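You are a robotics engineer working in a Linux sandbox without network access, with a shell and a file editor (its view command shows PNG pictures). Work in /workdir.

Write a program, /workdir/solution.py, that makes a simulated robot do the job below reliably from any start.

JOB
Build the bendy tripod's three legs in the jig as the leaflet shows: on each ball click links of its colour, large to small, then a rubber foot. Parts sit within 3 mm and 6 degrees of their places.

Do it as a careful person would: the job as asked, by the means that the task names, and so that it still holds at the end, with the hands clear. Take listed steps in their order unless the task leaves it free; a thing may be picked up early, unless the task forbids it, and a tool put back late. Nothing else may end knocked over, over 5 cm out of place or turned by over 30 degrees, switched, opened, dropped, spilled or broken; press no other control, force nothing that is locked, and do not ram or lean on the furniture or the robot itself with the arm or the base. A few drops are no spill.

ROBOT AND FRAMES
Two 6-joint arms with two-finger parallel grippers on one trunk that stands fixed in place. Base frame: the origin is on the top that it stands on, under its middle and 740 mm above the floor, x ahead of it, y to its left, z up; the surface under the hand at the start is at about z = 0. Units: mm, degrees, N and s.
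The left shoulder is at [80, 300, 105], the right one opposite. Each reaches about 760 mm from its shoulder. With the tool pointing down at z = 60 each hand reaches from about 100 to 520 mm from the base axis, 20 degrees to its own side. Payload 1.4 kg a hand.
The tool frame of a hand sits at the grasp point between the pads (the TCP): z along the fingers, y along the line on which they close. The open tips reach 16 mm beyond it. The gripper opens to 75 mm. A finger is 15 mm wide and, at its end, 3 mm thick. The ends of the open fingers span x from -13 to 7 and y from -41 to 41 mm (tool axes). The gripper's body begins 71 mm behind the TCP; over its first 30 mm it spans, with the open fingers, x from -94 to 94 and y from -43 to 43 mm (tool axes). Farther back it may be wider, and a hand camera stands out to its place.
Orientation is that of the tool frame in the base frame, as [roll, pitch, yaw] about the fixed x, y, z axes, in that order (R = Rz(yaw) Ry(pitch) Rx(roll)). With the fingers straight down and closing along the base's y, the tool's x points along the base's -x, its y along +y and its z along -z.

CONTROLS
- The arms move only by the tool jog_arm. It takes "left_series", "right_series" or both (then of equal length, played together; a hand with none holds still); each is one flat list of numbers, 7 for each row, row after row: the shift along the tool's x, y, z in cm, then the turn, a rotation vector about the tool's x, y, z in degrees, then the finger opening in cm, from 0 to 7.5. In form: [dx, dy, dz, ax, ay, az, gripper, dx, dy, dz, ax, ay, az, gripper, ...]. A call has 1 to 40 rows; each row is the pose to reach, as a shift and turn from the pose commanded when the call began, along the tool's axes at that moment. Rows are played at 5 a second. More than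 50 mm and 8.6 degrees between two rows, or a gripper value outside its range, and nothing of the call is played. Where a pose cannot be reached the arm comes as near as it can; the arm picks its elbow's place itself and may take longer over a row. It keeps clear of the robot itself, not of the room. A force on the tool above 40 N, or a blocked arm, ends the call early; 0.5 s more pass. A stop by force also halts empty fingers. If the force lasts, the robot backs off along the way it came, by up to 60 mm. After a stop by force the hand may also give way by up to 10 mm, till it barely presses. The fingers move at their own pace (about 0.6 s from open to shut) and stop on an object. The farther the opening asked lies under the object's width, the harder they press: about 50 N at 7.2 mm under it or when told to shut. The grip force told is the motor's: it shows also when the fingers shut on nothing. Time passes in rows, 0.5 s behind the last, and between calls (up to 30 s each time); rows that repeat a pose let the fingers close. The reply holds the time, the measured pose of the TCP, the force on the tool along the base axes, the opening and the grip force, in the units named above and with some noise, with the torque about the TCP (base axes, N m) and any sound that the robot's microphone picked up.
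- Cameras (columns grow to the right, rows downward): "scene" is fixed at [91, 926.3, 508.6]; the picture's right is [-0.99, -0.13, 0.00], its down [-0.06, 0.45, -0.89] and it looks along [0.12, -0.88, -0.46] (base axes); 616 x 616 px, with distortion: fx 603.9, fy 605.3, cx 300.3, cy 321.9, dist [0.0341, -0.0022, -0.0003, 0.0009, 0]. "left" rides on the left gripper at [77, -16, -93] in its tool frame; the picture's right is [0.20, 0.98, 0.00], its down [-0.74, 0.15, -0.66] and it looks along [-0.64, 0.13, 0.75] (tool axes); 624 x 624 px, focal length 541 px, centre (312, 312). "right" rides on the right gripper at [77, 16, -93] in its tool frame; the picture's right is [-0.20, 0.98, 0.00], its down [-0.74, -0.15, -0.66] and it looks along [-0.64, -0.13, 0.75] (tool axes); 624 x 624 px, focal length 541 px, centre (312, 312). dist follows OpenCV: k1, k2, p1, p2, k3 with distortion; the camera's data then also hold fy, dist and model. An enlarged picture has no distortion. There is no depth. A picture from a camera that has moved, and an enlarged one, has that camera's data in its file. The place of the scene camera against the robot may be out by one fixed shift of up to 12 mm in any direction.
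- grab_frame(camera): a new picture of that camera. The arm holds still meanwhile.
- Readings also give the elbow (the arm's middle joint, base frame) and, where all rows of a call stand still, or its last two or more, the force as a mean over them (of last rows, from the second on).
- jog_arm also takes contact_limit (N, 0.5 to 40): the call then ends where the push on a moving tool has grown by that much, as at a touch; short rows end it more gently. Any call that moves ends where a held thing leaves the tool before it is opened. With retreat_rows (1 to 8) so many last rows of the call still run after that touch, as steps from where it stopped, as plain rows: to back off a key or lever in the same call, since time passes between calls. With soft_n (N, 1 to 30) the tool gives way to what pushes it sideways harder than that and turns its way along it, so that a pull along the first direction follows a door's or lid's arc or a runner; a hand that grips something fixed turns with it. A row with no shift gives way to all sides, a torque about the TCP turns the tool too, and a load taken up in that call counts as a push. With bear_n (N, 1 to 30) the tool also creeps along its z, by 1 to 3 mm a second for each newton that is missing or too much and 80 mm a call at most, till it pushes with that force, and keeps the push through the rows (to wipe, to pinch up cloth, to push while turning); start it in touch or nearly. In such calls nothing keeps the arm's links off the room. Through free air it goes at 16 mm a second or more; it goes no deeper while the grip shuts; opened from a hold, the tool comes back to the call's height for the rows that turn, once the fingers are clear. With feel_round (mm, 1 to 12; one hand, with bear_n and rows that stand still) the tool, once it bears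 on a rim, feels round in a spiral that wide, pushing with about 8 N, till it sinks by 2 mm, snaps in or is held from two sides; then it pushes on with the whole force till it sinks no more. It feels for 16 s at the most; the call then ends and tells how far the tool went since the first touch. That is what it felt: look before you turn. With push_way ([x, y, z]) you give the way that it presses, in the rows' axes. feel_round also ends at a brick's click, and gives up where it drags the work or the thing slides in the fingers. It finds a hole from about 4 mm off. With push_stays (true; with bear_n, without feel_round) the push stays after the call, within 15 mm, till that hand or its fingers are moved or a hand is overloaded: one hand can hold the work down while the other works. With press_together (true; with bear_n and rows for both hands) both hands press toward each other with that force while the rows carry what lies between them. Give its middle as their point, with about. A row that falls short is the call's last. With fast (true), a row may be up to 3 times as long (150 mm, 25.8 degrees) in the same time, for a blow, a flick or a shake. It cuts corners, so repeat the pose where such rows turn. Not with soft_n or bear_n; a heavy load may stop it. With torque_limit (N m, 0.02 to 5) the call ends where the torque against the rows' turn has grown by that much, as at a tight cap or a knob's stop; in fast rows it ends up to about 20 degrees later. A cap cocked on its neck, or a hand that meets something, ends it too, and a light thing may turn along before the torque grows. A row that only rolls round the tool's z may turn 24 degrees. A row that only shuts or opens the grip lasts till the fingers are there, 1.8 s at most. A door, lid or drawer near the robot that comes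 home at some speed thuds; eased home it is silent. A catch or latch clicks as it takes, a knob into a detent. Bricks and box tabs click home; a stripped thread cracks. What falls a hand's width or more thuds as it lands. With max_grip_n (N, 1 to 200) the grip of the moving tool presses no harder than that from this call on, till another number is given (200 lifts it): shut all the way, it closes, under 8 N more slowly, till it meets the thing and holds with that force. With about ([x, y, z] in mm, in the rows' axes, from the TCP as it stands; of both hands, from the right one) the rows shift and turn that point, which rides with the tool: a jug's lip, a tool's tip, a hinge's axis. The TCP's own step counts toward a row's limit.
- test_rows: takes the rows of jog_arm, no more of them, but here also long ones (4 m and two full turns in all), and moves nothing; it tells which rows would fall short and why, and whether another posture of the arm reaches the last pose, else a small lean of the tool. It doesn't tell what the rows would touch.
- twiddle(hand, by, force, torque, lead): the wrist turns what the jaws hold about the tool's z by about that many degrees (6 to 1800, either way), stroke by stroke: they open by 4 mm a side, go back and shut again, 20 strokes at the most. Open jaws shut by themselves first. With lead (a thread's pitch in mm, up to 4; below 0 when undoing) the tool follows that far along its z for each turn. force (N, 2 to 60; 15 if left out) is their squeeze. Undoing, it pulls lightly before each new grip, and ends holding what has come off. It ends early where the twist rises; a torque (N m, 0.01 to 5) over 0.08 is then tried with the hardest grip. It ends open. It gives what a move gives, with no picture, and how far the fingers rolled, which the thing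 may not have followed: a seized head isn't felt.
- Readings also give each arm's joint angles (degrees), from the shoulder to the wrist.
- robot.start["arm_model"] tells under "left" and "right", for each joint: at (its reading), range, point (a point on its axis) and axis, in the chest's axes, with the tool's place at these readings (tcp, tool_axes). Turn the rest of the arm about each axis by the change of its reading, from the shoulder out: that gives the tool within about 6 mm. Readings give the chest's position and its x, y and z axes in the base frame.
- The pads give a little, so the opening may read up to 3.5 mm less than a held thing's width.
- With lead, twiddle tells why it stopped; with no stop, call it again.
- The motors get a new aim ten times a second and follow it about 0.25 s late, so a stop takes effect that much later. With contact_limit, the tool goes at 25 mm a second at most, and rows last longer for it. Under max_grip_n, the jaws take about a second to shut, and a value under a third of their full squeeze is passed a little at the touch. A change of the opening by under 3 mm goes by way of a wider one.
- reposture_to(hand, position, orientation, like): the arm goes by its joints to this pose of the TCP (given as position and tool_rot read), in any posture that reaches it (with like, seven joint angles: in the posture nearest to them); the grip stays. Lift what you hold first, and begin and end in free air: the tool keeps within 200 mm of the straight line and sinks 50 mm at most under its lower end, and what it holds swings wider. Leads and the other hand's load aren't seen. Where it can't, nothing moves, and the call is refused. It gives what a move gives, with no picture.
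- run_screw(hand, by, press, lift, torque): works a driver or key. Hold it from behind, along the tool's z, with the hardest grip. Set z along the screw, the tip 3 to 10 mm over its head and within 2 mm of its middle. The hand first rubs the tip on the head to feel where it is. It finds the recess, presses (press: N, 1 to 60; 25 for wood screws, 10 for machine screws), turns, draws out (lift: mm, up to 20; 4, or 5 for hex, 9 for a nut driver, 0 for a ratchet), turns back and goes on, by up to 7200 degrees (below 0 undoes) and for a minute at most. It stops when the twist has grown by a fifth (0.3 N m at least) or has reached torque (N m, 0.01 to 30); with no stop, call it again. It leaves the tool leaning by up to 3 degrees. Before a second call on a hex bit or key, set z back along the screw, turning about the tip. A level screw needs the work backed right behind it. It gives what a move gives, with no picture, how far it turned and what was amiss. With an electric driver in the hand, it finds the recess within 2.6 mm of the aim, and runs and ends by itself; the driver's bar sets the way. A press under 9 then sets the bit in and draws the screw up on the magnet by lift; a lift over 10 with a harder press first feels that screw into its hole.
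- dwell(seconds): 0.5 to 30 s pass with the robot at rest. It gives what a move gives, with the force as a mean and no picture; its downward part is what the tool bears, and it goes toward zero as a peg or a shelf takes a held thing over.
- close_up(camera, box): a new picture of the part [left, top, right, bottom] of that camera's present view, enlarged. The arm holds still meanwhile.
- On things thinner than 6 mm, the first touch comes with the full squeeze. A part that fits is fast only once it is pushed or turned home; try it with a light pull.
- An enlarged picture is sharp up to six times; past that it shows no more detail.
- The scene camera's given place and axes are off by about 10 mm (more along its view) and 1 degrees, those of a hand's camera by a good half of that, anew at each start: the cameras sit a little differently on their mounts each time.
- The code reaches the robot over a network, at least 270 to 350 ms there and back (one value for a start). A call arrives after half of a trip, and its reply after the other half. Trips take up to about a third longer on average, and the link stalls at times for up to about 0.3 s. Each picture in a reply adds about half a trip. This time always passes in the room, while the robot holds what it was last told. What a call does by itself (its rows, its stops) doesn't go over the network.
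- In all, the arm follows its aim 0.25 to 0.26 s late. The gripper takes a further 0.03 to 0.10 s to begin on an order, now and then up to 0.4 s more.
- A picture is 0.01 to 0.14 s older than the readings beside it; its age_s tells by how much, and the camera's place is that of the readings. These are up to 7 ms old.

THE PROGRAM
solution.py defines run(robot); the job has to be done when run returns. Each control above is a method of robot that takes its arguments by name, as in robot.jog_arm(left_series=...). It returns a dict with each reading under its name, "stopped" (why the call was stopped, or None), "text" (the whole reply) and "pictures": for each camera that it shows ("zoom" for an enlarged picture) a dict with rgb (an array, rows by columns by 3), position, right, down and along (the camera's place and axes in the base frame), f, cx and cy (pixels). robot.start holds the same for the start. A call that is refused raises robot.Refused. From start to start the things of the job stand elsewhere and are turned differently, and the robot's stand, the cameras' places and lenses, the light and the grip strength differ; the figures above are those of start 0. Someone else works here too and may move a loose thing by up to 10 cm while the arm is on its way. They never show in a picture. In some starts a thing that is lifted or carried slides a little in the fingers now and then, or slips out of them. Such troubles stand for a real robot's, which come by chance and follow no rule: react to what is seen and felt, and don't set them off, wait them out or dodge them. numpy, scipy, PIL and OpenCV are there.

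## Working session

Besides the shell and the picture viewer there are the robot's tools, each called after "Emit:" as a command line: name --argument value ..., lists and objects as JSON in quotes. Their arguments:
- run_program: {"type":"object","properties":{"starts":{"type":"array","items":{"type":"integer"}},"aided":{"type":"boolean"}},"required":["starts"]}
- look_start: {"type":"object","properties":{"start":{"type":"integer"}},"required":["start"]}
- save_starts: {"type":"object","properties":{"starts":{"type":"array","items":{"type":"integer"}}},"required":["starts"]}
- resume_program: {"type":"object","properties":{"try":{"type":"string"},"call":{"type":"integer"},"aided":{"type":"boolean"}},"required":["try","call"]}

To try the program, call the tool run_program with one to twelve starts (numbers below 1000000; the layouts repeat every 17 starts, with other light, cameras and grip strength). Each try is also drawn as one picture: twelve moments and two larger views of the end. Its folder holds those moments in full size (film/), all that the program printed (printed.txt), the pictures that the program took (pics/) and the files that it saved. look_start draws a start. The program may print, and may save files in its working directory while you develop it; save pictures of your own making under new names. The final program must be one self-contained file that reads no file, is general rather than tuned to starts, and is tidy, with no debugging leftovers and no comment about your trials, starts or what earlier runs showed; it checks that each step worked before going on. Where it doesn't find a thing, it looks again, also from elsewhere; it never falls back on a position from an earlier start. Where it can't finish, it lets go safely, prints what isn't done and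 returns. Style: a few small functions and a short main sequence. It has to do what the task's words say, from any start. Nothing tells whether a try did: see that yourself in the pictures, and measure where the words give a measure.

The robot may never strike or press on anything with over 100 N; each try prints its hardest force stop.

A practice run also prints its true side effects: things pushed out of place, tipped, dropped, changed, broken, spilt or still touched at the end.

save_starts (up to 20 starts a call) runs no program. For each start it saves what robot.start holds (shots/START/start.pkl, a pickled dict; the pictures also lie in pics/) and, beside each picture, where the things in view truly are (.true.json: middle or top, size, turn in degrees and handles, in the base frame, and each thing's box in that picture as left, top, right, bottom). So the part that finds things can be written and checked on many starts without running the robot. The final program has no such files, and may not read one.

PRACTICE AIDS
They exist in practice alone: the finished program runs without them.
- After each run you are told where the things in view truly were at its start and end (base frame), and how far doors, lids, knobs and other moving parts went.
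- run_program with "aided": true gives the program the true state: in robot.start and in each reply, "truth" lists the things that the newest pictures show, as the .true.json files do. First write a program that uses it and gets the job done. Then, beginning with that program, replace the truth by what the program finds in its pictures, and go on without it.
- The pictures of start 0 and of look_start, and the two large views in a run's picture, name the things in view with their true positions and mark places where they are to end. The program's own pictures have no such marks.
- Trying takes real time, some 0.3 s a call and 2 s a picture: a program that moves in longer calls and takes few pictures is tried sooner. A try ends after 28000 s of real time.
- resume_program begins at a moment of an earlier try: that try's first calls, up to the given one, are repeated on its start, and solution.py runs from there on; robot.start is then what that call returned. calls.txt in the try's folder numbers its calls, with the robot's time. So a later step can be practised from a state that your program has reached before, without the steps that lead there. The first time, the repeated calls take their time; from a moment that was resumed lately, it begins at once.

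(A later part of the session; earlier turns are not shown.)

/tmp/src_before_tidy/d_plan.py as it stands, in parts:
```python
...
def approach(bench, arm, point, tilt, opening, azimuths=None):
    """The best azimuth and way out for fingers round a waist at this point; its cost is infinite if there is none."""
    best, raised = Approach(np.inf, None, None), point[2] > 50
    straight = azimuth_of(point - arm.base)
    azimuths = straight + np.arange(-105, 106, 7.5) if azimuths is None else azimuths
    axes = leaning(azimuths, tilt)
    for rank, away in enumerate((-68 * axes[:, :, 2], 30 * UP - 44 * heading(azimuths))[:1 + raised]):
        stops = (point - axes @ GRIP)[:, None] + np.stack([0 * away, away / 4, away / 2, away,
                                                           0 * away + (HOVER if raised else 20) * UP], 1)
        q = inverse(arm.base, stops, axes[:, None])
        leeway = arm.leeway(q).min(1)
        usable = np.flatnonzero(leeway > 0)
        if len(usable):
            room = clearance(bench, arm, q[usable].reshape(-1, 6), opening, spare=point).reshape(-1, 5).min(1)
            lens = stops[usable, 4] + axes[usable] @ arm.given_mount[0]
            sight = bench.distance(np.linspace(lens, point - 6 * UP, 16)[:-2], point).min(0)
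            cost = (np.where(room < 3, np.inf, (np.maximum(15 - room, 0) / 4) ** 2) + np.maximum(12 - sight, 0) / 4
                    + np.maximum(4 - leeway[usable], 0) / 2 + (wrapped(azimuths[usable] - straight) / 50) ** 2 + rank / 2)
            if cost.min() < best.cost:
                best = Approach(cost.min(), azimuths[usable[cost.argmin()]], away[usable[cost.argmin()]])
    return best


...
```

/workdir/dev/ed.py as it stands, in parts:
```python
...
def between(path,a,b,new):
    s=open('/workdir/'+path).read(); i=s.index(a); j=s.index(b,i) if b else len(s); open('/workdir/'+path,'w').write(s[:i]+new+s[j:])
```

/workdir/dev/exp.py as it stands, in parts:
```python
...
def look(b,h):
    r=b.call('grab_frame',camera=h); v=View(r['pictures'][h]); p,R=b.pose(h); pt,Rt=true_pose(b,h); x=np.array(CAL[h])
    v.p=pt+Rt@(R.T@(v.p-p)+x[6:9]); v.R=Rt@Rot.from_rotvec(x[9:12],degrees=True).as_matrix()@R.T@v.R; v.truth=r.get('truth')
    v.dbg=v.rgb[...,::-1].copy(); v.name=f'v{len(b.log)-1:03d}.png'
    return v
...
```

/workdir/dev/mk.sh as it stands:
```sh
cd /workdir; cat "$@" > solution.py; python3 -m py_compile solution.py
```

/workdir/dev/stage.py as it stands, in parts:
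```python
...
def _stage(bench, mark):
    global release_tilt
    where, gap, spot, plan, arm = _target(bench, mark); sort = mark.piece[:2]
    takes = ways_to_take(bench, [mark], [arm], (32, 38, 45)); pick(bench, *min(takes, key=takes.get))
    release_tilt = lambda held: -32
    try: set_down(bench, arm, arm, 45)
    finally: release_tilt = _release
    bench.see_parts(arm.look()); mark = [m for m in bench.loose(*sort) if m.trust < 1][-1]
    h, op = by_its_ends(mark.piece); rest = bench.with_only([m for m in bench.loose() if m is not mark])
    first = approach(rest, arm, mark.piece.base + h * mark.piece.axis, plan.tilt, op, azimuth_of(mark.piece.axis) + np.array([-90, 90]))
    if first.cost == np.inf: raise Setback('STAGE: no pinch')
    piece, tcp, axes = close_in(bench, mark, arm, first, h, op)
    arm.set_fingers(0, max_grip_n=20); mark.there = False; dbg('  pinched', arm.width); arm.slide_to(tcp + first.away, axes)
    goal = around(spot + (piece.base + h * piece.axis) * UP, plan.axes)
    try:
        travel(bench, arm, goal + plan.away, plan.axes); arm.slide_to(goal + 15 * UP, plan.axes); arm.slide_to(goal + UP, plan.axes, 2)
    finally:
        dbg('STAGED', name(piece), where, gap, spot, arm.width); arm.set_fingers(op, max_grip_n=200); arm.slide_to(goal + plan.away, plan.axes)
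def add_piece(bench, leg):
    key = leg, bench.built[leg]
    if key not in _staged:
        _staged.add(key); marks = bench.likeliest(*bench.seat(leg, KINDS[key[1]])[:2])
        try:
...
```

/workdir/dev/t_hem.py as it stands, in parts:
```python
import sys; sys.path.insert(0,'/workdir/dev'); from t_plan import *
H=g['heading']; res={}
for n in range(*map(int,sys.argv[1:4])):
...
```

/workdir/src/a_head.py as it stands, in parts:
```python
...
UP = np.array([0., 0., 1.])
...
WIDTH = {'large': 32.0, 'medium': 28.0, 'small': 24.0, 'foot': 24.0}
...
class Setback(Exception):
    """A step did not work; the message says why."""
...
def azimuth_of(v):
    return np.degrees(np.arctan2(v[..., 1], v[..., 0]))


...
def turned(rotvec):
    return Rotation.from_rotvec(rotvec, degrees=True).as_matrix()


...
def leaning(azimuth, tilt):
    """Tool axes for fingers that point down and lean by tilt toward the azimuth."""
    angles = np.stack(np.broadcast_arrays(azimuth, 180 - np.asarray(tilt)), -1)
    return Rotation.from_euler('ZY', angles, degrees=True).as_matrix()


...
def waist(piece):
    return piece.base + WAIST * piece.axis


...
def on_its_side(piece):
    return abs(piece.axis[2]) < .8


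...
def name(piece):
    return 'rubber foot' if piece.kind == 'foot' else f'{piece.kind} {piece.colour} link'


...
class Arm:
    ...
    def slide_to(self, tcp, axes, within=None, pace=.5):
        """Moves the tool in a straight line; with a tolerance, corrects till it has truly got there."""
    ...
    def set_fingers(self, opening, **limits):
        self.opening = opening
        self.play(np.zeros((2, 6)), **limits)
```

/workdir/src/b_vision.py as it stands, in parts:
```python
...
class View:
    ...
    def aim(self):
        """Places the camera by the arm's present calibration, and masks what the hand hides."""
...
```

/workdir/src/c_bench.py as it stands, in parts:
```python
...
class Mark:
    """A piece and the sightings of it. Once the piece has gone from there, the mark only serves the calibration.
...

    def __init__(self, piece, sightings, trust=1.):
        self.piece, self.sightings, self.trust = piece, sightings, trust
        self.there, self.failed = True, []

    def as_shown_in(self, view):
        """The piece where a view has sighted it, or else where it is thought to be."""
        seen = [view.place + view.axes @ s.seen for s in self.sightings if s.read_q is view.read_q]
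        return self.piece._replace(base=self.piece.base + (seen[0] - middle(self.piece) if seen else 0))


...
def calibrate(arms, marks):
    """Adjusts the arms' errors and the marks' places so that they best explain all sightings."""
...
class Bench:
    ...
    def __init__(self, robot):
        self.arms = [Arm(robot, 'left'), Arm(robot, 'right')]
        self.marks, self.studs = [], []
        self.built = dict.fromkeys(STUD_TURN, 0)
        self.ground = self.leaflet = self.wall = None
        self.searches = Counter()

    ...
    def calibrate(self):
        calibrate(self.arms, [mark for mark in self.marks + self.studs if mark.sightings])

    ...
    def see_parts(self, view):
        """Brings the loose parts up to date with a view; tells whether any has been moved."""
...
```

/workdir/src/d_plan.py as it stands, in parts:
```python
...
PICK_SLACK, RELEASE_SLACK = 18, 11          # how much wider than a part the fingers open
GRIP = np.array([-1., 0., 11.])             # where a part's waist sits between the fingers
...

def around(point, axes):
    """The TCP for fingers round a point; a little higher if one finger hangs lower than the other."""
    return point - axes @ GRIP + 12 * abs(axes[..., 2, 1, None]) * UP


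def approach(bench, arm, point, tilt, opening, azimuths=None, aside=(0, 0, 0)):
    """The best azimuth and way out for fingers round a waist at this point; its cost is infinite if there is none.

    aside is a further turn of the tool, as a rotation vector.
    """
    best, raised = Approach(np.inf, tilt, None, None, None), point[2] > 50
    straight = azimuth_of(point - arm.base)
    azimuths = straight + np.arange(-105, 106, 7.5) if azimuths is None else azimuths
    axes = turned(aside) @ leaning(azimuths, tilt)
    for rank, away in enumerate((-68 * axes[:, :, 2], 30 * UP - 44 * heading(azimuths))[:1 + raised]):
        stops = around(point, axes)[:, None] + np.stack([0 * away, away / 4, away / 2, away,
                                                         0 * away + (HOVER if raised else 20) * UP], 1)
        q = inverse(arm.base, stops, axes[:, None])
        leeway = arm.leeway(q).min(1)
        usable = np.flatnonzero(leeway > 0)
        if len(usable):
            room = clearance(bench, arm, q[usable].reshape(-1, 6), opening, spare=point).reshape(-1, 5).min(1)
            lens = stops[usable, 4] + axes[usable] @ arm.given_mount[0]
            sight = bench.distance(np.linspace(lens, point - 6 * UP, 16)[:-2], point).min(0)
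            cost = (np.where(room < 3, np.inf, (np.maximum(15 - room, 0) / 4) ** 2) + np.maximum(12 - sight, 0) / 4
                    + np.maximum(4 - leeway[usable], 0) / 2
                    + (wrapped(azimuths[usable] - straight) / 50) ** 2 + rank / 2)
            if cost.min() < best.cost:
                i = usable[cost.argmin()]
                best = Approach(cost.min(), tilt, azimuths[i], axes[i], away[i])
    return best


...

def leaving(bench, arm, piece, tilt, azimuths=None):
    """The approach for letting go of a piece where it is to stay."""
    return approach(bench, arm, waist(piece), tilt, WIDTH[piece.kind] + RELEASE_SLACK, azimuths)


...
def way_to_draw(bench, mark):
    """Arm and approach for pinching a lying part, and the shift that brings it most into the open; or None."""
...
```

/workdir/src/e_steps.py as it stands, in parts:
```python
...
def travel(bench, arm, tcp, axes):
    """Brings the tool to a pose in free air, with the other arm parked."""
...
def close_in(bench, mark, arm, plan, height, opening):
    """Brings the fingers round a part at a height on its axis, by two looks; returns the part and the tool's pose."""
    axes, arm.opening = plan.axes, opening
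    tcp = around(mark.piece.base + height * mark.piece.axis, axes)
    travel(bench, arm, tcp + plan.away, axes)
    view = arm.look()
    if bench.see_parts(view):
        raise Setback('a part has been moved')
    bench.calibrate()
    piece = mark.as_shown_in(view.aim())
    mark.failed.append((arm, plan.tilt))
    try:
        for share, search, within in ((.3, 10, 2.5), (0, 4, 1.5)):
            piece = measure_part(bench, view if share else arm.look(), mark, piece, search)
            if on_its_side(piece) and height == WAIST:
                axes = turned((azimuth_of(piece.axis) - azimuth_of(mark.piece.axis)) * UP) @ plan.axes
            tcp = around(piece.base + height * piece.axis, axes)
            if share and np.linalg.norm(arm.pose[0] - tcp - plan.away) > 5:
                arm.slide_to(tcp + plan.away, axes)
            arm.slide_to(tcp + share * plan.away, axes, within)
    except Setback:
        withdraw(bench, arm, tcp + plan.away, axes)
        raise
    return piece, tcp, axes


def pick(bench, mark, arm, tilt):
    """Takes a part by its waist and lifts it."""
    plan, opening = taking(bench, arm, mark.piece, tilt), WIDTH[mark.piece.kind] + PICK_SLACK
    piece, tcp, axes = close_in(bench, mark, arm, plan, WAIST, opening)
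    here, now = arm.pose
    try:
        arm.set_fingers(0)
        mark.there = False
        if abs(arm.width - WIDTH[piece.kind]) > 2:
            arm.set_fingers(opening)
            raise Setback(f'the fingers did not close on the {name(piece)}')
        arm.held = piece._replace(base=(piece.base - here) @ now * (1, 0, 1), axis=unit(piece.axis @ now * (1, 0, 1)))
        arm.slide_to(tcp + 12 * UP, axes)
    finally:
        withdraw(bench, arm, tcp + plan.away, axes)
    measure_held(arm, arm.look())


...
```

View /workdir/runs/033_start2/film.png

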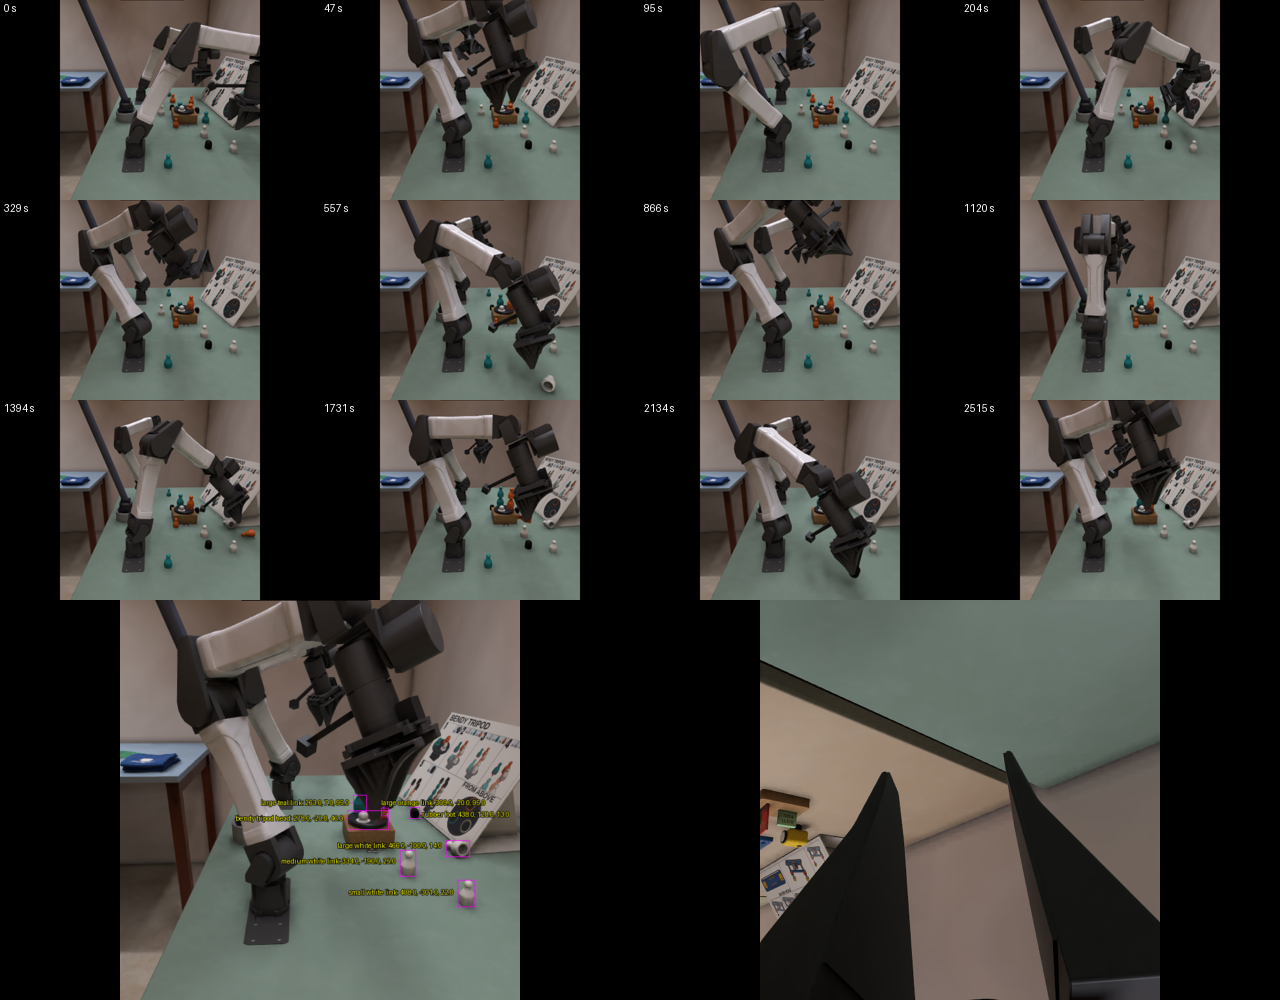

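```bash
cd /workdir; export OMP_NUM_THREADS=1; cp -r src /tmp/src_aside; cat > /tmp/hem2.py <<'E'
import sys,os
s=open('/workdir/dev/t_hem.py').read()
patch='''
if os.environ.get("NOASIDE"):
    exec("""
def taking(bench, arm, piece, tilt):
    opening = WIDTH[piece.kind] + PICK_SLACK
    if not on_its_side(piece):
        return approach(bench, arm, waist(piece), tilt, opening)
    plans = []
    for skews, aside, extra in (([0], 0, 0), ([-18, 18], 0, 4)):
        azimuths = azimuth_of(piece.axis) + np.add.outer((0, 180), skews).ravel()
        plan = approach(bench, arm, waist(piece), tilt, opening, azimuths, aside * piece.axis)
        plans.append(plan._replace(cost=plan.cost + extra))
    return min(plans, key=lambda plan: plan.cost)
""", g)
'''
s=s.replace("H=g['heading']; res={}","H=g['heading']; res={}"+patch)
exec(s)
E
(NOASIDE=1 timeout 570 python3 /tmp/hem2.py 0 96 1 front side jig post > /tmp/h_no.txt 2>&1 &) ; timeout 570 python3 /tmp/hem2.py 0 96 1 front side jig post > /tmp/h_as.txt 2>&1; wc -l /tmp/h_no.txt /tmp/h_as.txt; tail -1 /tmp/h_no.txt /tmp/h_as.txt 2>/dev/null || (tail -n1 /tmp/h_no.txt; tail -n1 /tmp/h_as.txt)
```

```text
   90 /tmp/h_no.txt
   90 /tmp/h_as.txt
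  180 total
[(('front', 'DRAWN'), 11), (('front', 'plain'), 12), (('jig', 'BAD'), 4), (('jig', 'DRAWN'), 11), (('jig', 'plain'), 5), (('post', 'BAD'), 7), (('post', 'DRAWN'), 11), (('post', 'plain'), 4), (('side', 'BAD'), 6), (('side', 'DRAWN'), 12), (('side', 'plain'), 6)]
[(('front', 'DRAWN'), 9), (('front', 'plain'), 14), (('jig', 'BAD'), 4), (('jig', 'DRAWN'), 11), (('jig', 'plain'), 5), (('post', 'BAD'), 7), (('post', 'DRAWN'), 11), (('post', 'plain'), 4), (('side', 'BAD'), 6), (('side', 'DRAWN'), 7), (('side', 'plain'), 11)]
```

```bash
cd /workdir; export OMP_NUM_THREADS=1; grep BAD /tmp/h_no.txt | cut -c1-170; cat > /tmp/e.py <<'E'
import sys; sys.path.insert(0,'/workdir/dev'); from ed import *
between('src/d_plan.py','def around(point, axes):','    best, raised =','''def around(point, axes):
    """The TCP for fingers round a point."""
    return point - axes @ GRIP


def approach(bench, arm, point, tilt, opening, azimuths=None):
    """The best azimuth and way out for fingers round a waist at this point; its cost is infinite if there is none."""
''')
sub('src/d_plan.py',"axes = turned(aside) @ leaning(azimuths, tilt)","axes = leaning(azimuths, tilt)")
between('src/d_plan.py','def taking(','def leaving(','''def taking(bench, arm, piece, tilt):
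    """The approach for taking a part. One on its side is taken along its axis, if need be a little askew."""
    opening = WIDTH[piece.kind] + PICK_SLACK
    if not on_its_side(piece):
        return approach(bench, arm, waist(piece), tilt, opening)
    straight, askew = (approach(bench, arm, waist(piece), tilt, opening, azimuth_of(piece.axis) + np.array(turns))
                       for turns in ((0, 180), (-18, 18, 162, 198)))
    return min(straight, askew._replace(cost=askew.cost + 4), key=lambda plan: plan.cost)


''')
sub('src/e_steps.py','''    travel(bench, arm, tcp + plan.away, axes)
    view = arm.look()
    if bench.see_parts(view):
        raise Setback('a part has been moved')
    bench.calibrate()
    piece = mark.as_shown_in(view.aim())
    mark.failed.append((arm, plan.tilt))
''','''    mark.failed.append((arm, plan.tilt))
    travel(bench, arm, tcp + plan.away, axes)
    view = arm.look()
    if bench.see_parts(view):
        mark.failed.pop()
        raise Setback('a part has been moved')
    bench.calibrate()
    piece = mark.as_shown_in(view.aim())
''','''        arm.set_fingers(0)
        mark.there = False
        if abs(arm.width - WIDTH[piece.kind]) > 2:
            arm.set_fingers(opening)
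            raise Setback(f'the fingers did not close on the {name(piece)}')
''','''        arm.set_fingers(0)
        mark.there = False
        if abs(arm.width - WIDTH[piece.kind]) > 2:
            bench.marks.append(Mark(mark.piece, [], trust=0., failed=mark.failed))
            arm.set_fingers(opening)
            raise Setback(f'the fingers did not close on the {name(piece)}')
''')
sub('src/c_bench.py','''    def __init__(self, piece, sightings, trust=1.):
        self.piece, self.sightings, self.trust = piece, sightings, trust
        self.there, self.failed = True, []
''','''    def __init__(self, piece, sightings, trust=1., failed=()):
        self.piece, self.sightings, self.trust = piece, sightings, trust
        self.there, self.failed = True, list(failed)
''')
E
python3 /tmp/e.py; diff /tmp/src_final1/e_steps.py src/e_steps.py | head -150
```

```text
14 post 10 large 2 BAD [32. 69.] !!s out of reach
15 post 10 foot 1 BAD [ 10. -71.] !!s out of reach
18 side 0 foot 1 BAD [ 575. -261.] !!s out of reach
20 jig 0 foot 1 BAD [296. 121.] !!s out of reach
21 jig 0 medium 1 BAD [348. 128.] !!s out of reach
23 post 0 large 2 BAD [ 23. -62.] !!s out of reach
27 side 0 large 2 BAD [592. 349.] !!s out of reach
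36 jig 0 medium 2 BAD [297. -89.] !!s out of reach
52 jig 0 foot 1 BAD [346.  27.] !!s out of reach
54 post 0 medium 2 BAD [62. 15.] !!s out of reach
66 side 0 foot 0 BAD [633.  91.] !!s out of reach
70 post 0 small 2 BAD [ 7. 62.] !!s out of reach
71 post 0 foot 1 BAD [57. 25.] !!s out of reach
75 side 0 small 1 BAD [ 582. -152.] !!s out of reach
87 post 0 small 1 BAD [62. -4.] !!s out of reach
90 side 0 small 1 BAD [ 591. -260.] !!s out of reach
91 side 0 small 1 BAD [574. 337.] !!s out of reach
[(('front', 'DRAWN'), 11), (('front', 'plain'), 12), (('jig', 'BAD'), 4), (('jig', 'DRAWN'), 11), (('jig', 'plain'), 5), (('post', 'BAD'), 7), (('post', 'DRAWN'), 11), ((
99,103c99,110
< def pick(bench, mark, arm, tilt):
<     """Takes a part by its waist and lifts it."""
<     plan, opening = taking(bench, arm, mark.piece, tilt), WIDTH[mark.piece.kind] + PICK_SLACK
<     axes = leaning(plan.azimuth, tilt)
<     tcp, arm.opening = waist(mark.piece) - axes @ GRIP, opening
---
> def withdraw(bench, arm, tcp, axes):
>     """Takes the hand back from the table; if it is empty, looks where the parts are now."""
>     arm.slide_to(tcp + 5 * UP, axes)
>     if not arm.held:
>         bench.see_parts(arm.look())
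> 
> 
> def close_in(bench, mark, arm, plan, height, opening):
>     """Brings the fingers round a part at a height on its axis, by two looks; returns the part and the tool's pose."""
>     axes, arm.opening = plan.axes, opening
>     tcp = around(mark.piece.base + height * mark.piece.axis, axes)
>     mark.failed.append((arm, plan.tilt))
106a114
>         mark.failed.pop()
110d117
<     mark.failed.append((arm, tilt))
114,116c121,123
<             if on_its_side(piece):
<                 axes = leaning(plan.azimuth + wrapped(azimuth_of(piece.axis) - azimuth_of(mark.piece.axis)), tilt)
<             tcp = waist(piece) - axes @ GRIP
---
>             if on_its_side(piece) and height == WAIST:
>                 axes = turned((azimuth_of(piece.axis) - azimuth_of(mark.piece.axis)) * UP) @ plan.axes
>             tcp = around(piece.base + height * piece.axis, axes)
120c127,138
<         here, now = arm.pose
---
>     except Setback:
>         withdraw(bench, arm, tcp + plan.away, axes)
>         raise
>     return piece, tcp, axes
> 
> 
> def pick(bench, mark, arm, tilt):
>     """Takes a part by its waist and lifts it."""
>     plan, opening = taking(bench, arm, mark.piece, tilt), WIDTH[mark.piece.kind] + PICK_SLACK
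>     piece, tcp, axes = close_in(bench, mark, arm, plan, WAIST, opening)
>     here, now = arm.pose
>     try:
123a142
>             bench.marks.append(Mark(mark.piece, [], trust=0., failed=mark.failed))
129,131c148
<         arm.slide_to(tcp + plan.away + 5 * UP, axes)
<         if not arm.held:
<             bench.see_parts(arm.look())
---
>         withdraw(bench, arm, tcp + plan.away, axes)
134a152,164
> def draw_out(bench, mark, arm, plan, shift):
>     """Pinches a part that lies hemmed in, gently and whichever way the fingers fit, and draws it into the open."""
>     height, opening = by_its_ends(mark.piece)
>     _, tcp, axes = close_in(bench, mark, arm, plan, height, opening)
>     try:
>         arm.set_fingers(0, max_grip_n=10)
>         mark.there = False
>         arm.slide_to(tcp + shift + 2 * UP, axes, pace=.25)
>     finally:
>         arm.set_fingers(opening, max_grip_n=200)
>         withdraw(bench, arm, arm.pose[0] + plan.away, axes)
> 
> 
155,157c185,186
<     (spot, plan), tilt = free_spot(bench, arm, taker, next_tilt), release_tilt(arm.held)
<     axes = leaning(plan.azimuth, tilt)
<     travel(bench, arm, spot + 20 * UP - axes @ GRIP + plan.away, axes)
---
>     spot, plan = free_spot(bench, arm, taker, next_tilt)
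>     travel(bench, arm, around(spot + 20 * UP, plan.axes) + plan.away, plan.axes)
159c188
<     hanging = carried(arm.held, np.zeros(3), axes)
---
>     hanging = carried(arm.held, np.zeros(3), plan.axes)
161,162c190,191
<     arm.slide_to(tcp + 20 * UP, axes)
<     arm.slide_to(tcp + 7 * UP, axes, 2)
---
>     arm.slide_to(tcp + 20 * UP, plan.axes)
>     arm.slide_to(tcp + 7 * UP, plan.axes, 2)
248a278,280
>     if not takes and on_its_side(wanted[0].piece) and (way := way_to_draw(bench, wanted[0])):
>         draw_out(bench, wanted[0], *way)
>         return
```

```bash
cd /workdir; export OMP_NUM_THREADS=1; cat > /tmp/e.py <<'E'
import sys; sys.path.insert(0,'/workdir/dev'); from ed import *
sub('src/e_steps.py','''    if not takes and on_its_side(wanted[0].piece) and (way := way_to_draw(bench, wanted[0])):
''','''    hemmed_in = on_its_side(wanted[0].piece) and (not takes or len(wanted[0].failed) > 2)
    if hemmed_in and (way := way_to_draw(bench, wanted[0])):
''')
sub('dev/stage.py','''        travel(bench, arm, goal + plan.away, plan.axes); arm.slide_to(goal + 15 * UP, plan.axes); arm.slide_to(goal + UP, plan.axes, 2)
    finally:
''','''        travel(bench, arm, goal + plan.away, plan.axes)
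    except Setback:
        travel(bench, arm, tcp + first.away, axes); goal, plan = tcp, first._replace(axes=axes); where = 'back'
    try:
        arm.slide_to(goal + 15 * UP, plan.axes); arm.slide_to(goal + UP, plan.axes, 2)
    finally:
''')
E
python3 /tmp/e.py; (timeout 560 python3 dev/t_plan.py 0 1 2 3 4 5 6 7 8 > /tmp/p1.txt 2>&1 &); timeout 560 python3 dev/t_plan.py 9 10 11 12 13 14 15 16 > /tmp/p2.txt 2>&1; sleep 20; cut -c1-260 /tmp/p1.txt /tmp/p2.txt
```

```text
0 18 s 12 lo L0 38:6.7  v0/7 >-15:0.6 v1/9 |lt R32 30:0.4  v0/30 RELAY[236.  -4.]t32:0.0 v0/48 |fb L0 38:0.6  v1/19 RELAY[356. 356.]t0:0.0 v0/21 
1 21 s 12 
2 23 s 12 
3 23 s 13 fb L0 38:0.6  v1/22 RELAY[308. 452.]t0:0.0 v0/26 |fb L-12 15:0.2  v1/25 RELAY[260. 524.]t-12:0.6 v0/36 
4 24 s 13 fb L-32 38:3.3  v1/24 RELAY[332. 308.]t-32:2.5 v0/28 
5 20 s 12 
6 21 s 10 
7 22 s 12 st R0 -75:5.3  v1/16 RELAY[140. -28.]t0:0.0 v2/22 
9 16 s 9 
10 19 s 11 
11 19 s 10 
12 27 s 11 
13 19 s 12 
14 22 s 11 
15 20 s 12 
16 22 s 12 
```

```bash
cd /workdir; tail -n1 /tmp/p1.txt | cut -c1-200; sh dev/mk.sh src/[a-z]_*.py dev/hook.py dev/stage.py
```

```text
8 18 s 11 
```

Emit:
run_program --starts '[2,5,8,15]' --aided true

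```text
start 2: the program ran to its end; ended at 1917 s after 1112 calls; force stops 0; side effects: none; picture: runs/034_start2/film.png
truly, at the start (base frame, mm): large orange link middle [255.0, 236.0, 27.0], turned -52.0 degrees; medium orange link middle [364.0, 209.0, 25.0], turned 38.0 degrees; small orange link middle [231.0, -102.0, 22.0], turned 132.0 degrees; rubber foot middle [328.0, -275.0, 15.0], turned 67.0 degrees; large teal link middle [379.0, -54.0, 27.0], turned 44.0 degrees; medium teal link middle [244.0, 367.0, 25.0], turned 151.0 degrees; small teal link middle [170.0, -377.0, 22.0], turned -39.0 degrees; rubber foot middle [238.0, 112.0, 15.0], turned -20.0 degrees; large white link middle [174.0, 47.0, 27.0], turned -170.0 degrees; medium white link middle [334.0, -190.0, 25.0], turned -148.0 degrees; small white link middle [408.0, -301.0, 22.0], turned -105.0 degrees; rubber foot middle [365.0, 65.0, 15.0], turned -50.0 degrees; leaflet middle [554.0, 102.0, 133.0], turned -84.0 degrees; bendy tripod head middle [279.0, -20.0, 46.0], turned -90.0 degrees
truly, at the end (base frame, mm): large orange link middle [310.0, -20.0, 95.0], turned -114.0 degrees; small orange link middle [457.0, 5.0, 11.0], turned 179.0 degrees; large teal link middle [263.0, 7.0, 95.0], turned 158.0 degrees; medium teal link middle [263.0, 7.0, 135.0], turned 57.0 degrees; small teal link middle [263.0, 7.0, 170.0], turned 100.0 degrees; rubber foot middle [264.0, -47.0, 197.0], turned -74.0 degrees; large white link middle [264.0, -47.0, 95.0], turned 173.0 degrees; medium white link middle [264.0, -47.0, 135.0], turned -23.0 degrees; rubber foot middle [420.0, 232.0, 13.0], turned 5.0 degrees; bendy tripod head middle [279.0, -20.0, 46.0],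 turned -89.0 degrees
Setback: the right arm finds no free way.
Setback: the right arm finds no free way.
Setback: the right arm finds no free way.
Setback: the right arm finds no free way.
Setback: the right arm finds no free way.
Setback: the right arm finds no free way.
Setback: the right arm finds no free way.
Setback: the right arm finds no free way.
Setback: the right arm finds no free way.
Setback: the right arm finds no free way.
Setback: the right arm finds no free way.
Setback: the right arm finds no free way.
Not done: small of the orange leg, foot of the orange leg.

start 5: the program ran to its end; ended at 2510 s after 1485 calls; force stops 0; side effects: none; picture: runs/034_start5/film.png
truly, at the start (base frame, mm): large orange link middle [145.0, 217.0, 27.0], turned -102.0 degrees; medium orange link middle [280.0, 168.0, 25.0], turned 34.0 degrees; small orange link middle [355.0, -188.0, 22.0], turned -88.0 degrees; rubber foot middle [205.0, -436.0, 15.0], turned 170.0 degrees; large teal link middle [380.0, -50.0, 27.0], turned -105.0 degrees; medium teal link middle [151.0, -83.0, 25.0], turned -97.0 degrees; small teal link middle [419.0, -172.0, 22.0], turned -76.0 degrees; rubber foot middle [120.0, 32.0, 15.0], turned -131.0 degrees; large white link middle [211.0, 353.0, 27.0], turned 35.0 degrees; medium white link middle [248.0, -330.0, 25.0], turned -165.0 degrees; small white link middle [332.0, -391.0, 22.0], turned 92.0 degrees; rubber foot middle [428.0, 270.0, 15.0], turned 104.0 degrees; bendy tripod head middle [279.0, -20.0, 46.0], turned -90.0 degrees; leaflet middle [591.0, -27.0, 133.0], turned -85.0 degrees
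truly, at the end (base frame, mm): large orange link middle [311.0, -21.0, 95.0], turned 22.0 degrees; medium orange link middle [311.0, -21.0, 135.0], turned 99.0 degrees; small orange link middle [311.0, -21.0, 170.0], turned 25.0 degrees; rubber foot middle [264.0, 6.0, 197.0], turned 115.0 degrees; medium teal link middle [264.0, 6.0, 135.0], turned -75.0 degrees; small teal link middle [264.0, 6.0, 170.0], turned 5.0 degrees; rubber foot middle [311.0, -21.0, 197.0], turned -110.0 degrees; large white link middle [264.0, -47.0, 95.0], turned 52.0 degrees; medium white link middle [264.0, -47.0, 135.0], turned 27.0 degrees; small white link middle [264.0, -47.0, 170.0], turned 175.0 degrees; rubber foot middle [264.0, -47.0, 197.0], turned -98.0 degrees; bendy tripod head middle [280.0, -20.0, 46.0], turned -90.0 degrees
Setback: the left arm was held up.
Setback: the left arm was held up.
Setback: the left arm was held up.
Setback: the medium orange link has gone from its place.
All three legs are built.

start 8: the program ran to its end; ended at 2642 s after 1540 calls; force stops 0; side effects: none; picture: runs/034_start8/film.png
truly, at the start (base frame, mm): large orange link middle [320.0, 159.0, 27.0], turned -6.0 degrees; medium orange link middle [312.0, -171.0, 25.0], turned -37.0 degrees; small orange link middle [373.0, 296.0, 22.0], turned -34.0 degrees; rubber foot middle [303.0, -245.0, 15.0], turned -143.0 degrees; large teal link middle [208.0, -286.0, 27.0], turned -89.0 degrees; medium teal link middle [377.0, 86.0, 25.0], turned -103.0 degrees; small teal link middle [372.0, -263.0, 22.0], turned -142.0 degrees; rubber foot middle [514.0, 267.0, 15.0], turned -85.0 degrees; large white link middle [292.0, 229.0, 27.0], turned 25.0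 degrees; medium white link middle [190.0, 45.0, 25.0], turned 74.0 degrees; small white link middle [407.0, -75.0, 22.0], turned -158.0 degrees; bendy tripod head middle [279.0, -20.0, 46.0], turned -90.0 degrees; leaflet middle [564.0, -1.0, 133.0], turned -83.0 degrees
truly, at the end (base frame, mm): large orange link middle [311.0, -21.0, 95.0], turned -29.0 degrees; medium orange link middle [311.0, -21.0, 135.0], turned -86.0 degrees; small orange link middle [311.0, -21.0, 170.0], turned 172.0 degrees; rubber foot middle [264.0, -47.0, 197.0], turned 55.0 degrees; small teal link middle [264.0, 6.0, 170.0], turned 48.0 degrees; rubber foot middle [311.0, -21.0, 197.0], turned -140.0 degrees; large white link middle [264.0, -47.0, 95.0], turned -101.0 degrees; medium white link middle [264.0, -47.0, 135.0], turned -131.0 degrees; small white link middle [264.0, -47.0, 170.0], turned 76.0 degrees; rubber foot middle [264.0, 6.0, 197.0], turned 10.0 degrees; bendy tripod head middle [280.0, -21.0, 46.0], turned -90.0 degrees
Setback: the left arm was stopped: stopped in row 4 (left hand): the held thing left the tool; the commanded pose is now the measured one.
Setback: the fingers did not close on the medium orange link.
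Setback: the fingers did not close on the medium orange link.
Setback: the fingers did not close on the medium orange link.
Setback: the fingers did not close on the medium teal link.
Setback: the right arm finds no free way.
Setback: the right arm finds no free way.
Setback: the right arm finds no free way.
All three legs are built.

start 15: the program ran to its end; ended at 2342 s after 1451 calls; force stops 0; side effects: none; picture: runs/034_start15/film.png
truly, at the start (base frame, mm): large orange link middle [381.0, 361.0, 27.0], turned 162.0 degrees; medium orange link middle [227.0, 192.0, 25.0], turned -162.0 degrees; small orange link middle [286.0, 283.0, 22.0], turned 46.0 degrees; rubber foot middle [253.0, -10.0, 15.0], turned 157.0 degrees; large teal link middle [213.0, 25.0, 27.0], turned 71.0 degrees; medium teal link middle [474.0, 387.0, 25.0], turned -2.0 degrees; small teal link middle [155.0, 111.0, 22.0], turned -59.0 degrees; rubber foot middle [569.0, 309.0, 15.0], turned -89.0 degrees; large white link middle [368.0, -1.0, 27.0], turned -45.0 degrees; medium white link middle [165.0, -40.0, 25.0], turned -63.0 degrees; small white link middle [57.0, 77.0, 22.0], turned -9.0 degrees; rubber foot middle [419.0, 467.0, 15.0], turned 132.0 degrees; bendy tripod head middle [325.0, 142.0, 46.0], turned -135.0 degrees; leaflet middle [497.0, -102.0, 133.0], turned -136.0 degrees
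truly, at the end (base frame, mm): large orange link middle [347.0, 120.0, 95.0], turned -123.0 degrees; medium orange link middle [347.0, 120.0, 135.0], turned -52.0 degrees; small orange link middle [347.0, 120.0, 170.0], turned 123.0 degrees; rubber foot middle [333.0, 172.0, 197.0], turned 74.0 degrees; large teal link middle [333.0, 172.0, 95.0], turned -41.0 degrees; medium teal link middle [333.0, 172.0, 135.0], turned -111.0 degrees; small teal link middle [333.0, 172.0, 170.0], turned 10.0 degrees; rubber foot middle [347.0, 120.0, 197.0], turned -122.0 degrees; large white link middle [295.0, 134.0, 95.0], turned 44.0 degrees; medium white link middle [295.0, 134.0, 135.0], turned 64.0 degrees; small white link middle [295.0, 134.0, 170.0], turned -46.0 degrees; rubber foot middle [295.0, 134.0, 197.0], turned -22.0 degrees; bendy tripod head middle [325.0, 142.0, 46.0], turned -135.0 degrees; leaflet middle [497.0, -102.0, 133.0], turned -136.0 degrees
Setback: the fingers did not close on the large orange link.
Setback: a part has been moved.
All three legs are built.
```

```bash
cd /workdir; for s in 2 8 5 15; do echo == $s; grep -n "SETBACK\|STAG\|DRAW\|drawn\|survey" runs/034_start$s/dbg.txt | grep -v "in pick\|no target\|no pinch" | cut -c1-170 | awk '!seen[substr($0,index($0,":"))]++' | head -34; done; grep -B2 "no free way" runs/034_start2/dbg.txt | grep "PICK\|DRAW" | cut -c1-200 | head -14
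```

```text
== 2
1:60 survey (array([277.3, -20.5,   0. ]), np.float64(-0.3238336293301057)) (array([460.,  96.,   0.]), np.float64(6.0)) 12 [-0.3 -0.6 -1.2 -3.   2.2  0.9  0.3  0.2  0.4 
13:87   SETBACK in close_in a part has been moved 
14:87 STAGING FAILED Setback('a part has been moved')
92:247   SETBACK in close_in a part has been moved 
93:247 STAGING FAILED Setback('a part has been moved')
136:343 STAGED medium orange link side 2 [ 545.  -130.4    0. ] 50.9
139:374 DRAW medium orange link [ 563.4 -131.6   18.2] [-1.   0.1 -0.2] right 45 87.60313549091585 3.3620309863384614 [ -2.7 -64.9   0. ]
143:386   drawn []
227:610 STAGED medium white link jig 20 [ 309.  -110.9    0. ] 50.8
230:641 DRAW medium white link [324.3 -89.7  18.2] [-0.9 -0.4 -0.2] right 32 101.05502851930112 7.644034523114351 [ 42.7 -49.    0. ]
234:651   drawn [(array([ 357.3, -135.3,   18.2]), array([-0.9, -0.4, -0.2]), np.float64(0.83))]
277:741 STAGED small orange link front 2 [456.6  -0.7   0. ] 45.5
280:773 DRAW small orange link [456.1 -17.3  16. ] [ 0.1  1.  -0.2] right 22 0.5671921934908042 6.9109587820691925 [-33.1  56.    0. ]
281:773   SETBACK in close_in the right arm finds no free way 
282:773   SETBACK in draw_out the right arm finds no free way 
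348:838 STAGED small white link post 12 [ 44.7 -60.2  -0. ] 45.4
351:870 DRAW small white link [ 60.5 -47.8  16. ] [-0.8 -0.6 -0.2] right 38 125.61323704458788 0.36 [ 59.2 -26.8   0. ]
355:881   drawn [(array([118.7, -82.5,  16. ]), array([-0.8, -0.5, -0.2]), np.float64(0.84))]
426:1028 STAGED rubber foot front 2 [431.9 234.4   0. ] 29.6
== 8
1:60 survey (array([274.7, -20.9,   0. ]), np.float64(-0.7651860704425644)) (array([464., -12.,   0.]), np.float64(6.0)) 12 [ 0.2 -0.5 -0.5  1.2 -0.8 -2.4  0.4  0.4  0.4 
3:62   SETBACK in close_in a part has been moved 
5:62 STAGING FAILED Setback('a part has been moved')
33:119   SETBACK in close_in a part has been moved 
34:119 STAGING FAILED Setback('a part has been moved')
95:271 STAGED medium orange link post 20 [83.8 14.4  0. ] 50.9
98:303 DRAW medium orange link [73.7 32.6 18.2] [ 0.3 -0.9 -0.2] left 45 -139.15462712098605 1.9435066874702098 [21.3 61.4  0. ]
103:314   SETBACK in draw_out the left arm was stopped: stopped in row 4 (left hand): the held thing left the tool; the commanded pose is now the measured one 
119:345 DRAW medium orange link [86.  26.3 18.2] [-0.  -1.  -0.2] right 45 144.11918848907035 2.8942188598770797 [ 26.6 -59.3   0. ]
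123:362   drawn []
168:483 STAGED medium teal link post 20 [ 62.3 -57.8  -0. ] 50.9
229:647 STAGED medium white link front 2 [439.1  84.4   0. ] 51.3
234:763 DRAW medium white link [437.2 103.5  18.2] [ 0.1 -1.  -0.2] right 38 7.334051703346191 1.3273896079275156 [-60.  25.   0.]
238:777   drawn [(array([381.4, 127.5,  18.2]), array([ 0.1, -1. , -0.2]), np.float64(0.83))]
281:870 STAGED small orange link front 2 [437.4 112.9   0. ] 45.2
284:901 DRAW small orange link [442.2  92.6  16. ] [-0.1  1.  -0.2] left 38 2.9613927305763994 5.931954317370148 [-64.9  -3.4   0. ]
288:912   drawn [(array([376.2,  91.8,  16. ]), array([-0.1,  1. , -0.2]), np.float64(0.86))]
331:1004 STAGED small teal link front 20 [ 447.  -151.2    0. ] 45.2
376:1130 STAGED small white link post 12 [73.  17.1  0. ] 44.9
379:1162 DRAW small white link [63.  34.3 16. ] [ 0.5 -0.9 -0.2] left 38 -156.13118499097467 2.2373188887243556 [38.3 52.5  0. ]
383:1177   drawn [(array([102.7,  83. ,  16. ]), array([ 0.5, -0.8, -0.2]), np.float64(0.81))]
426:1273 STAGED rubber foot post 12 [ 41.5 -62.5  -0. ] 29.4
460:1371 STAGED rubber foot post 20 [55.1 62.1  0. ] 29.6
464:1403   SETBACK in close_in the right arm finds no free way 
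472:1403 DRAW rubber foot [42.6 68.4 12.5] [ 0.8 -0.5 -0. ] left 38 -122.70248765993291 0.36 [35.1 54.7  0. ]
476:1414   drawn [(array([ 27.4, -69.6,  12.5]), array([0.8, 0.6, 0. ]), np.float64(0.83)), (array([ 77.9, 125.1,  12.5]), array([ 0.9, -0.5, -0. ]), np.float64(0.91))]
504:1470 DRAW rubber foot [ 27.4 -69.6  12.5] [0.8 0.6 0. ] right 38 123.83456029844614 2.004788364752916 [ 58.3 -28.7   0. ]
508:1482   drawn [(array([  83.3, -101.5,   12.5]), array([0.8, 0.5, 0. ]), np.float64(0.9))]
== 5
1:60 survey (array([276.2, -19.8,   0. ]), np.float64(0.19943012080293163)) (array([492., -36.,   0.]), np.float64(6.0)) 12 [  0.1  -0.4  -0.2   2.9   0.6   0.1   0.4   0
17:102 STAGED large orange link post 20 [ 79.1 -36.3  -0. ] 55.9
45:191   SETBACK in close_in the left arm was held up 
50:203   SETBACK in close_in the left arm was held up 
55:212   SETBACK in close_in the left arm was held up 
57:212 DRAW large orange link [ 65.6 -59.1  20.7] [ 0.5  0.8 -0.2] right 38 129.1327640464633 0.81 [ 41.  -50.4   0. ]
61:226   drawn [(array([ 119.6, -107.5,   20.7]), array([ 0.4,  0.9, -0.2]), np.float64(0.88))]
90:284   SETBACK in close_in a part has been moved 
92:284 STAGING FAILED Setback('a part has been moved')
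124:349 STAGED large white link post 2 [48.3 49.3  0. ] 53.0
125:351 STAGING FAILED Setback('the left arm was held up')
128:381 DRAW large white link [42.  56.3 20.7] [ 0.7 -0.7 -0.2] left 45 -138.05670899745266 0.887425610376974 [48.3 43.4  0. ]
132:397   drawn []
173:518   SETBACK in close_in a part has been moved 
174:518 STAGING FAILED Setback('a part has been moved')
176:521   SETBACK in measure_part the medium orange link has gone from its place 0.54/1.00
177:523   SETBACK in close_in the medium orange link has gone from its place 
262:732 STAGED medium white link front 2 [473.5  -0.8   0. ] 50.0
265:792 DRAW medium white link [472.2  19.6  18.2] [-0.  -1.  -0.2] right 22 -1.8305887187627974 3.3605871072767037 [-55.2  34.3   0. ]
269:805   drawn [(array([425.8,  48.2,  18.2]), array([-0. , -1. , -0.2]), np.float64(0.82))]
351:977 STAGED small teal link side 2 [549.9 203.4   0. ] 45.4
354:1008 DRAW small teal link [529.3 205.8  16. ] [ 1.   0.1 -0.2] left 45 -70.46242727921302 2.732326088465464 [11.8 63.9  0. ]
358:1019   drawn [(array([541.1, 272. ,  16. ]), array([ 1. ,  0.1, -0.2]), np.float64(0.87))]
408:1131   SETBACK in close_in a part has been moved 
409:1131 STAGING FAILED Setback('a part has been moved')
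464:1250 STAGED rubber foot post 2 [53.4 37.1  0. ] 9.9
465:1252 STAGING FAILED Setback('the left arm was stopped: stopped in row 1 (left hand): the held thing left the tool; the commanded pose is now the measured one')
500:1344 STAGING FAILED Setback('the right arm was stopped: stopped in row 4 (right hand): the held thing left the tool; the commanded pose is now the measured one')
== 15
1:60 survey (array([321.1, 142. ,   0. ]), np.float64(-44.735342770463134)) (array([428., -32.,   0.]), np.float64(-46.0)) 12 [-0.2 -0.2 -0.8  0.4  1.6  1.9  0.4  0.2  0.
17:100 STAGED large orange link front 20 [338.6 -71.2   0. ] 55.6
89:320 STAGED large teal link post 20 [86.1 12.4  0. ] 55.9
92:352 DRAW large teal link [78.4 35.8 20.7] [ 0.3 -0.9 -0.2] left 27 -167.5330537425442 5.4816756606875074 [63.5 14.   0. ]
96:363   drawn [(array([141.8,  47. ,  20.7]), array([ 0.3, -0.9, -0.2]), np.float64(0.83))]
224:640   SETBACK in close_in a part has been moved 
225:640 STAGING FAILED Setback('a part has been moved')
268:737 STAGED medium white link front 12 [550.1 120.2   0. ] 47.5
271:796 DRAW medium white link [535.6 102.   18.2] [ 0.6  0.8 -0.2] left 38 -34.896360797671846 0.09 [-53.3  37.2   0. ]
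275:809   drawn [(array([480.4, 136. ,  18.2]), array([ 0.5,  0.8, -0.2]), np.float64(0.66))]
299:868   SETBACK in close_in a part has been moved 
449:1186 STAGED rubber foot front 20 [365.3 -48.9   0. ] 29.8
483:1296 STAGED rubber foot post 12 [66.3 35.   0. ] 29.4
484:1298 STAGING FAILED Setback('the left arm was held up')
514:1381 DRAW rubber foot [72.2 20.9 12.5] [-0.5  0.9  0. ] left 38 -149.13203337320184 1.6580526452111382 [31.6 56.8  0. ]
518:1392   drawn [(array([103.9,  78.9,  12.5]), array([-0.5,  0.9,  0. ]), np.float64(0.9))]
773 DRAW small orange link [456.1 -17.3  16. ] [ 0.1  1.  -0.2] right 22 0.5671921934908042 6.9109587820691925 [-33.1  56.    0. ]
773 DRAW small orange link [456.1 -17.3  16. ] [ 0.1  1.  -0.2] right 22 0.5671921934908042 6.9109587820691925 [-33.1  56.    0. ]
773 DRAW small orange link [456.1 -17.3  16. ] [ 0.1  1.  -0.2] right 22 0.5671921934908042 6.9109587820691925 [-33.1  56.    0. ]
773 DRAW small orange link [456.1 -17.3  16. ] [ 0.1  1.  -0.2] right 22 0.5671921934908042 6.9109587820691925 [-33.1  56.    0. ]
773 DRAW small orange link [456.1 -17.3  16. ] [ 0.1  1.  -0.2] right 22 0.5671921934908042 6.9109587820691925 [-33.1  56.    0. ]
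773 DRAW small orange link [456.1 -17.3  16. ] [ 0.1  1.  -0.2] right 22 0.5671921934908042 6.9109587820691925 [-33.1  56.    0. ]
773 DRAW small orange link [456.1 -17.3  16. ] [ 0.1  1.  -0.2] right 22 0.5671921934908042 6.9109587820691925 [-33.1  56.    0. ]
773 DRAW small orange link [456.1 -17.3  16. ] [ 0.1  1.  -0.2] right 22 0.5671921934908042 6.9109587820691925 [-33.1  56.    0. ]
773 DRAW small orange link [456.1 -17.3  16. ] [ 0.1  1.  -0.2] right 22 0.5671921934908042 6.9109587820691925 [-33.1  56.    0. ]
773 DRAW small orange link [456.1 -17.3  16. ] [ 0.1  1.  -0.2] right 22 0.5671921934908042 6.9109587820691925 [-33.1  56.    0. ]
773 DRAW small orange link [456.1 -17.3  16. ] [ 0.1  1.  -0.2] right 22 0.5671921934908042 6.9109587820691925 [-33.1  56.    0. ]
773 DRAW small orange link [456.1 -17.3  16. ] [ 0.1  1.  -0.2] right 22 0.5671921934908042 6.9109587820691925 [-33.1  56.    0. ]
```

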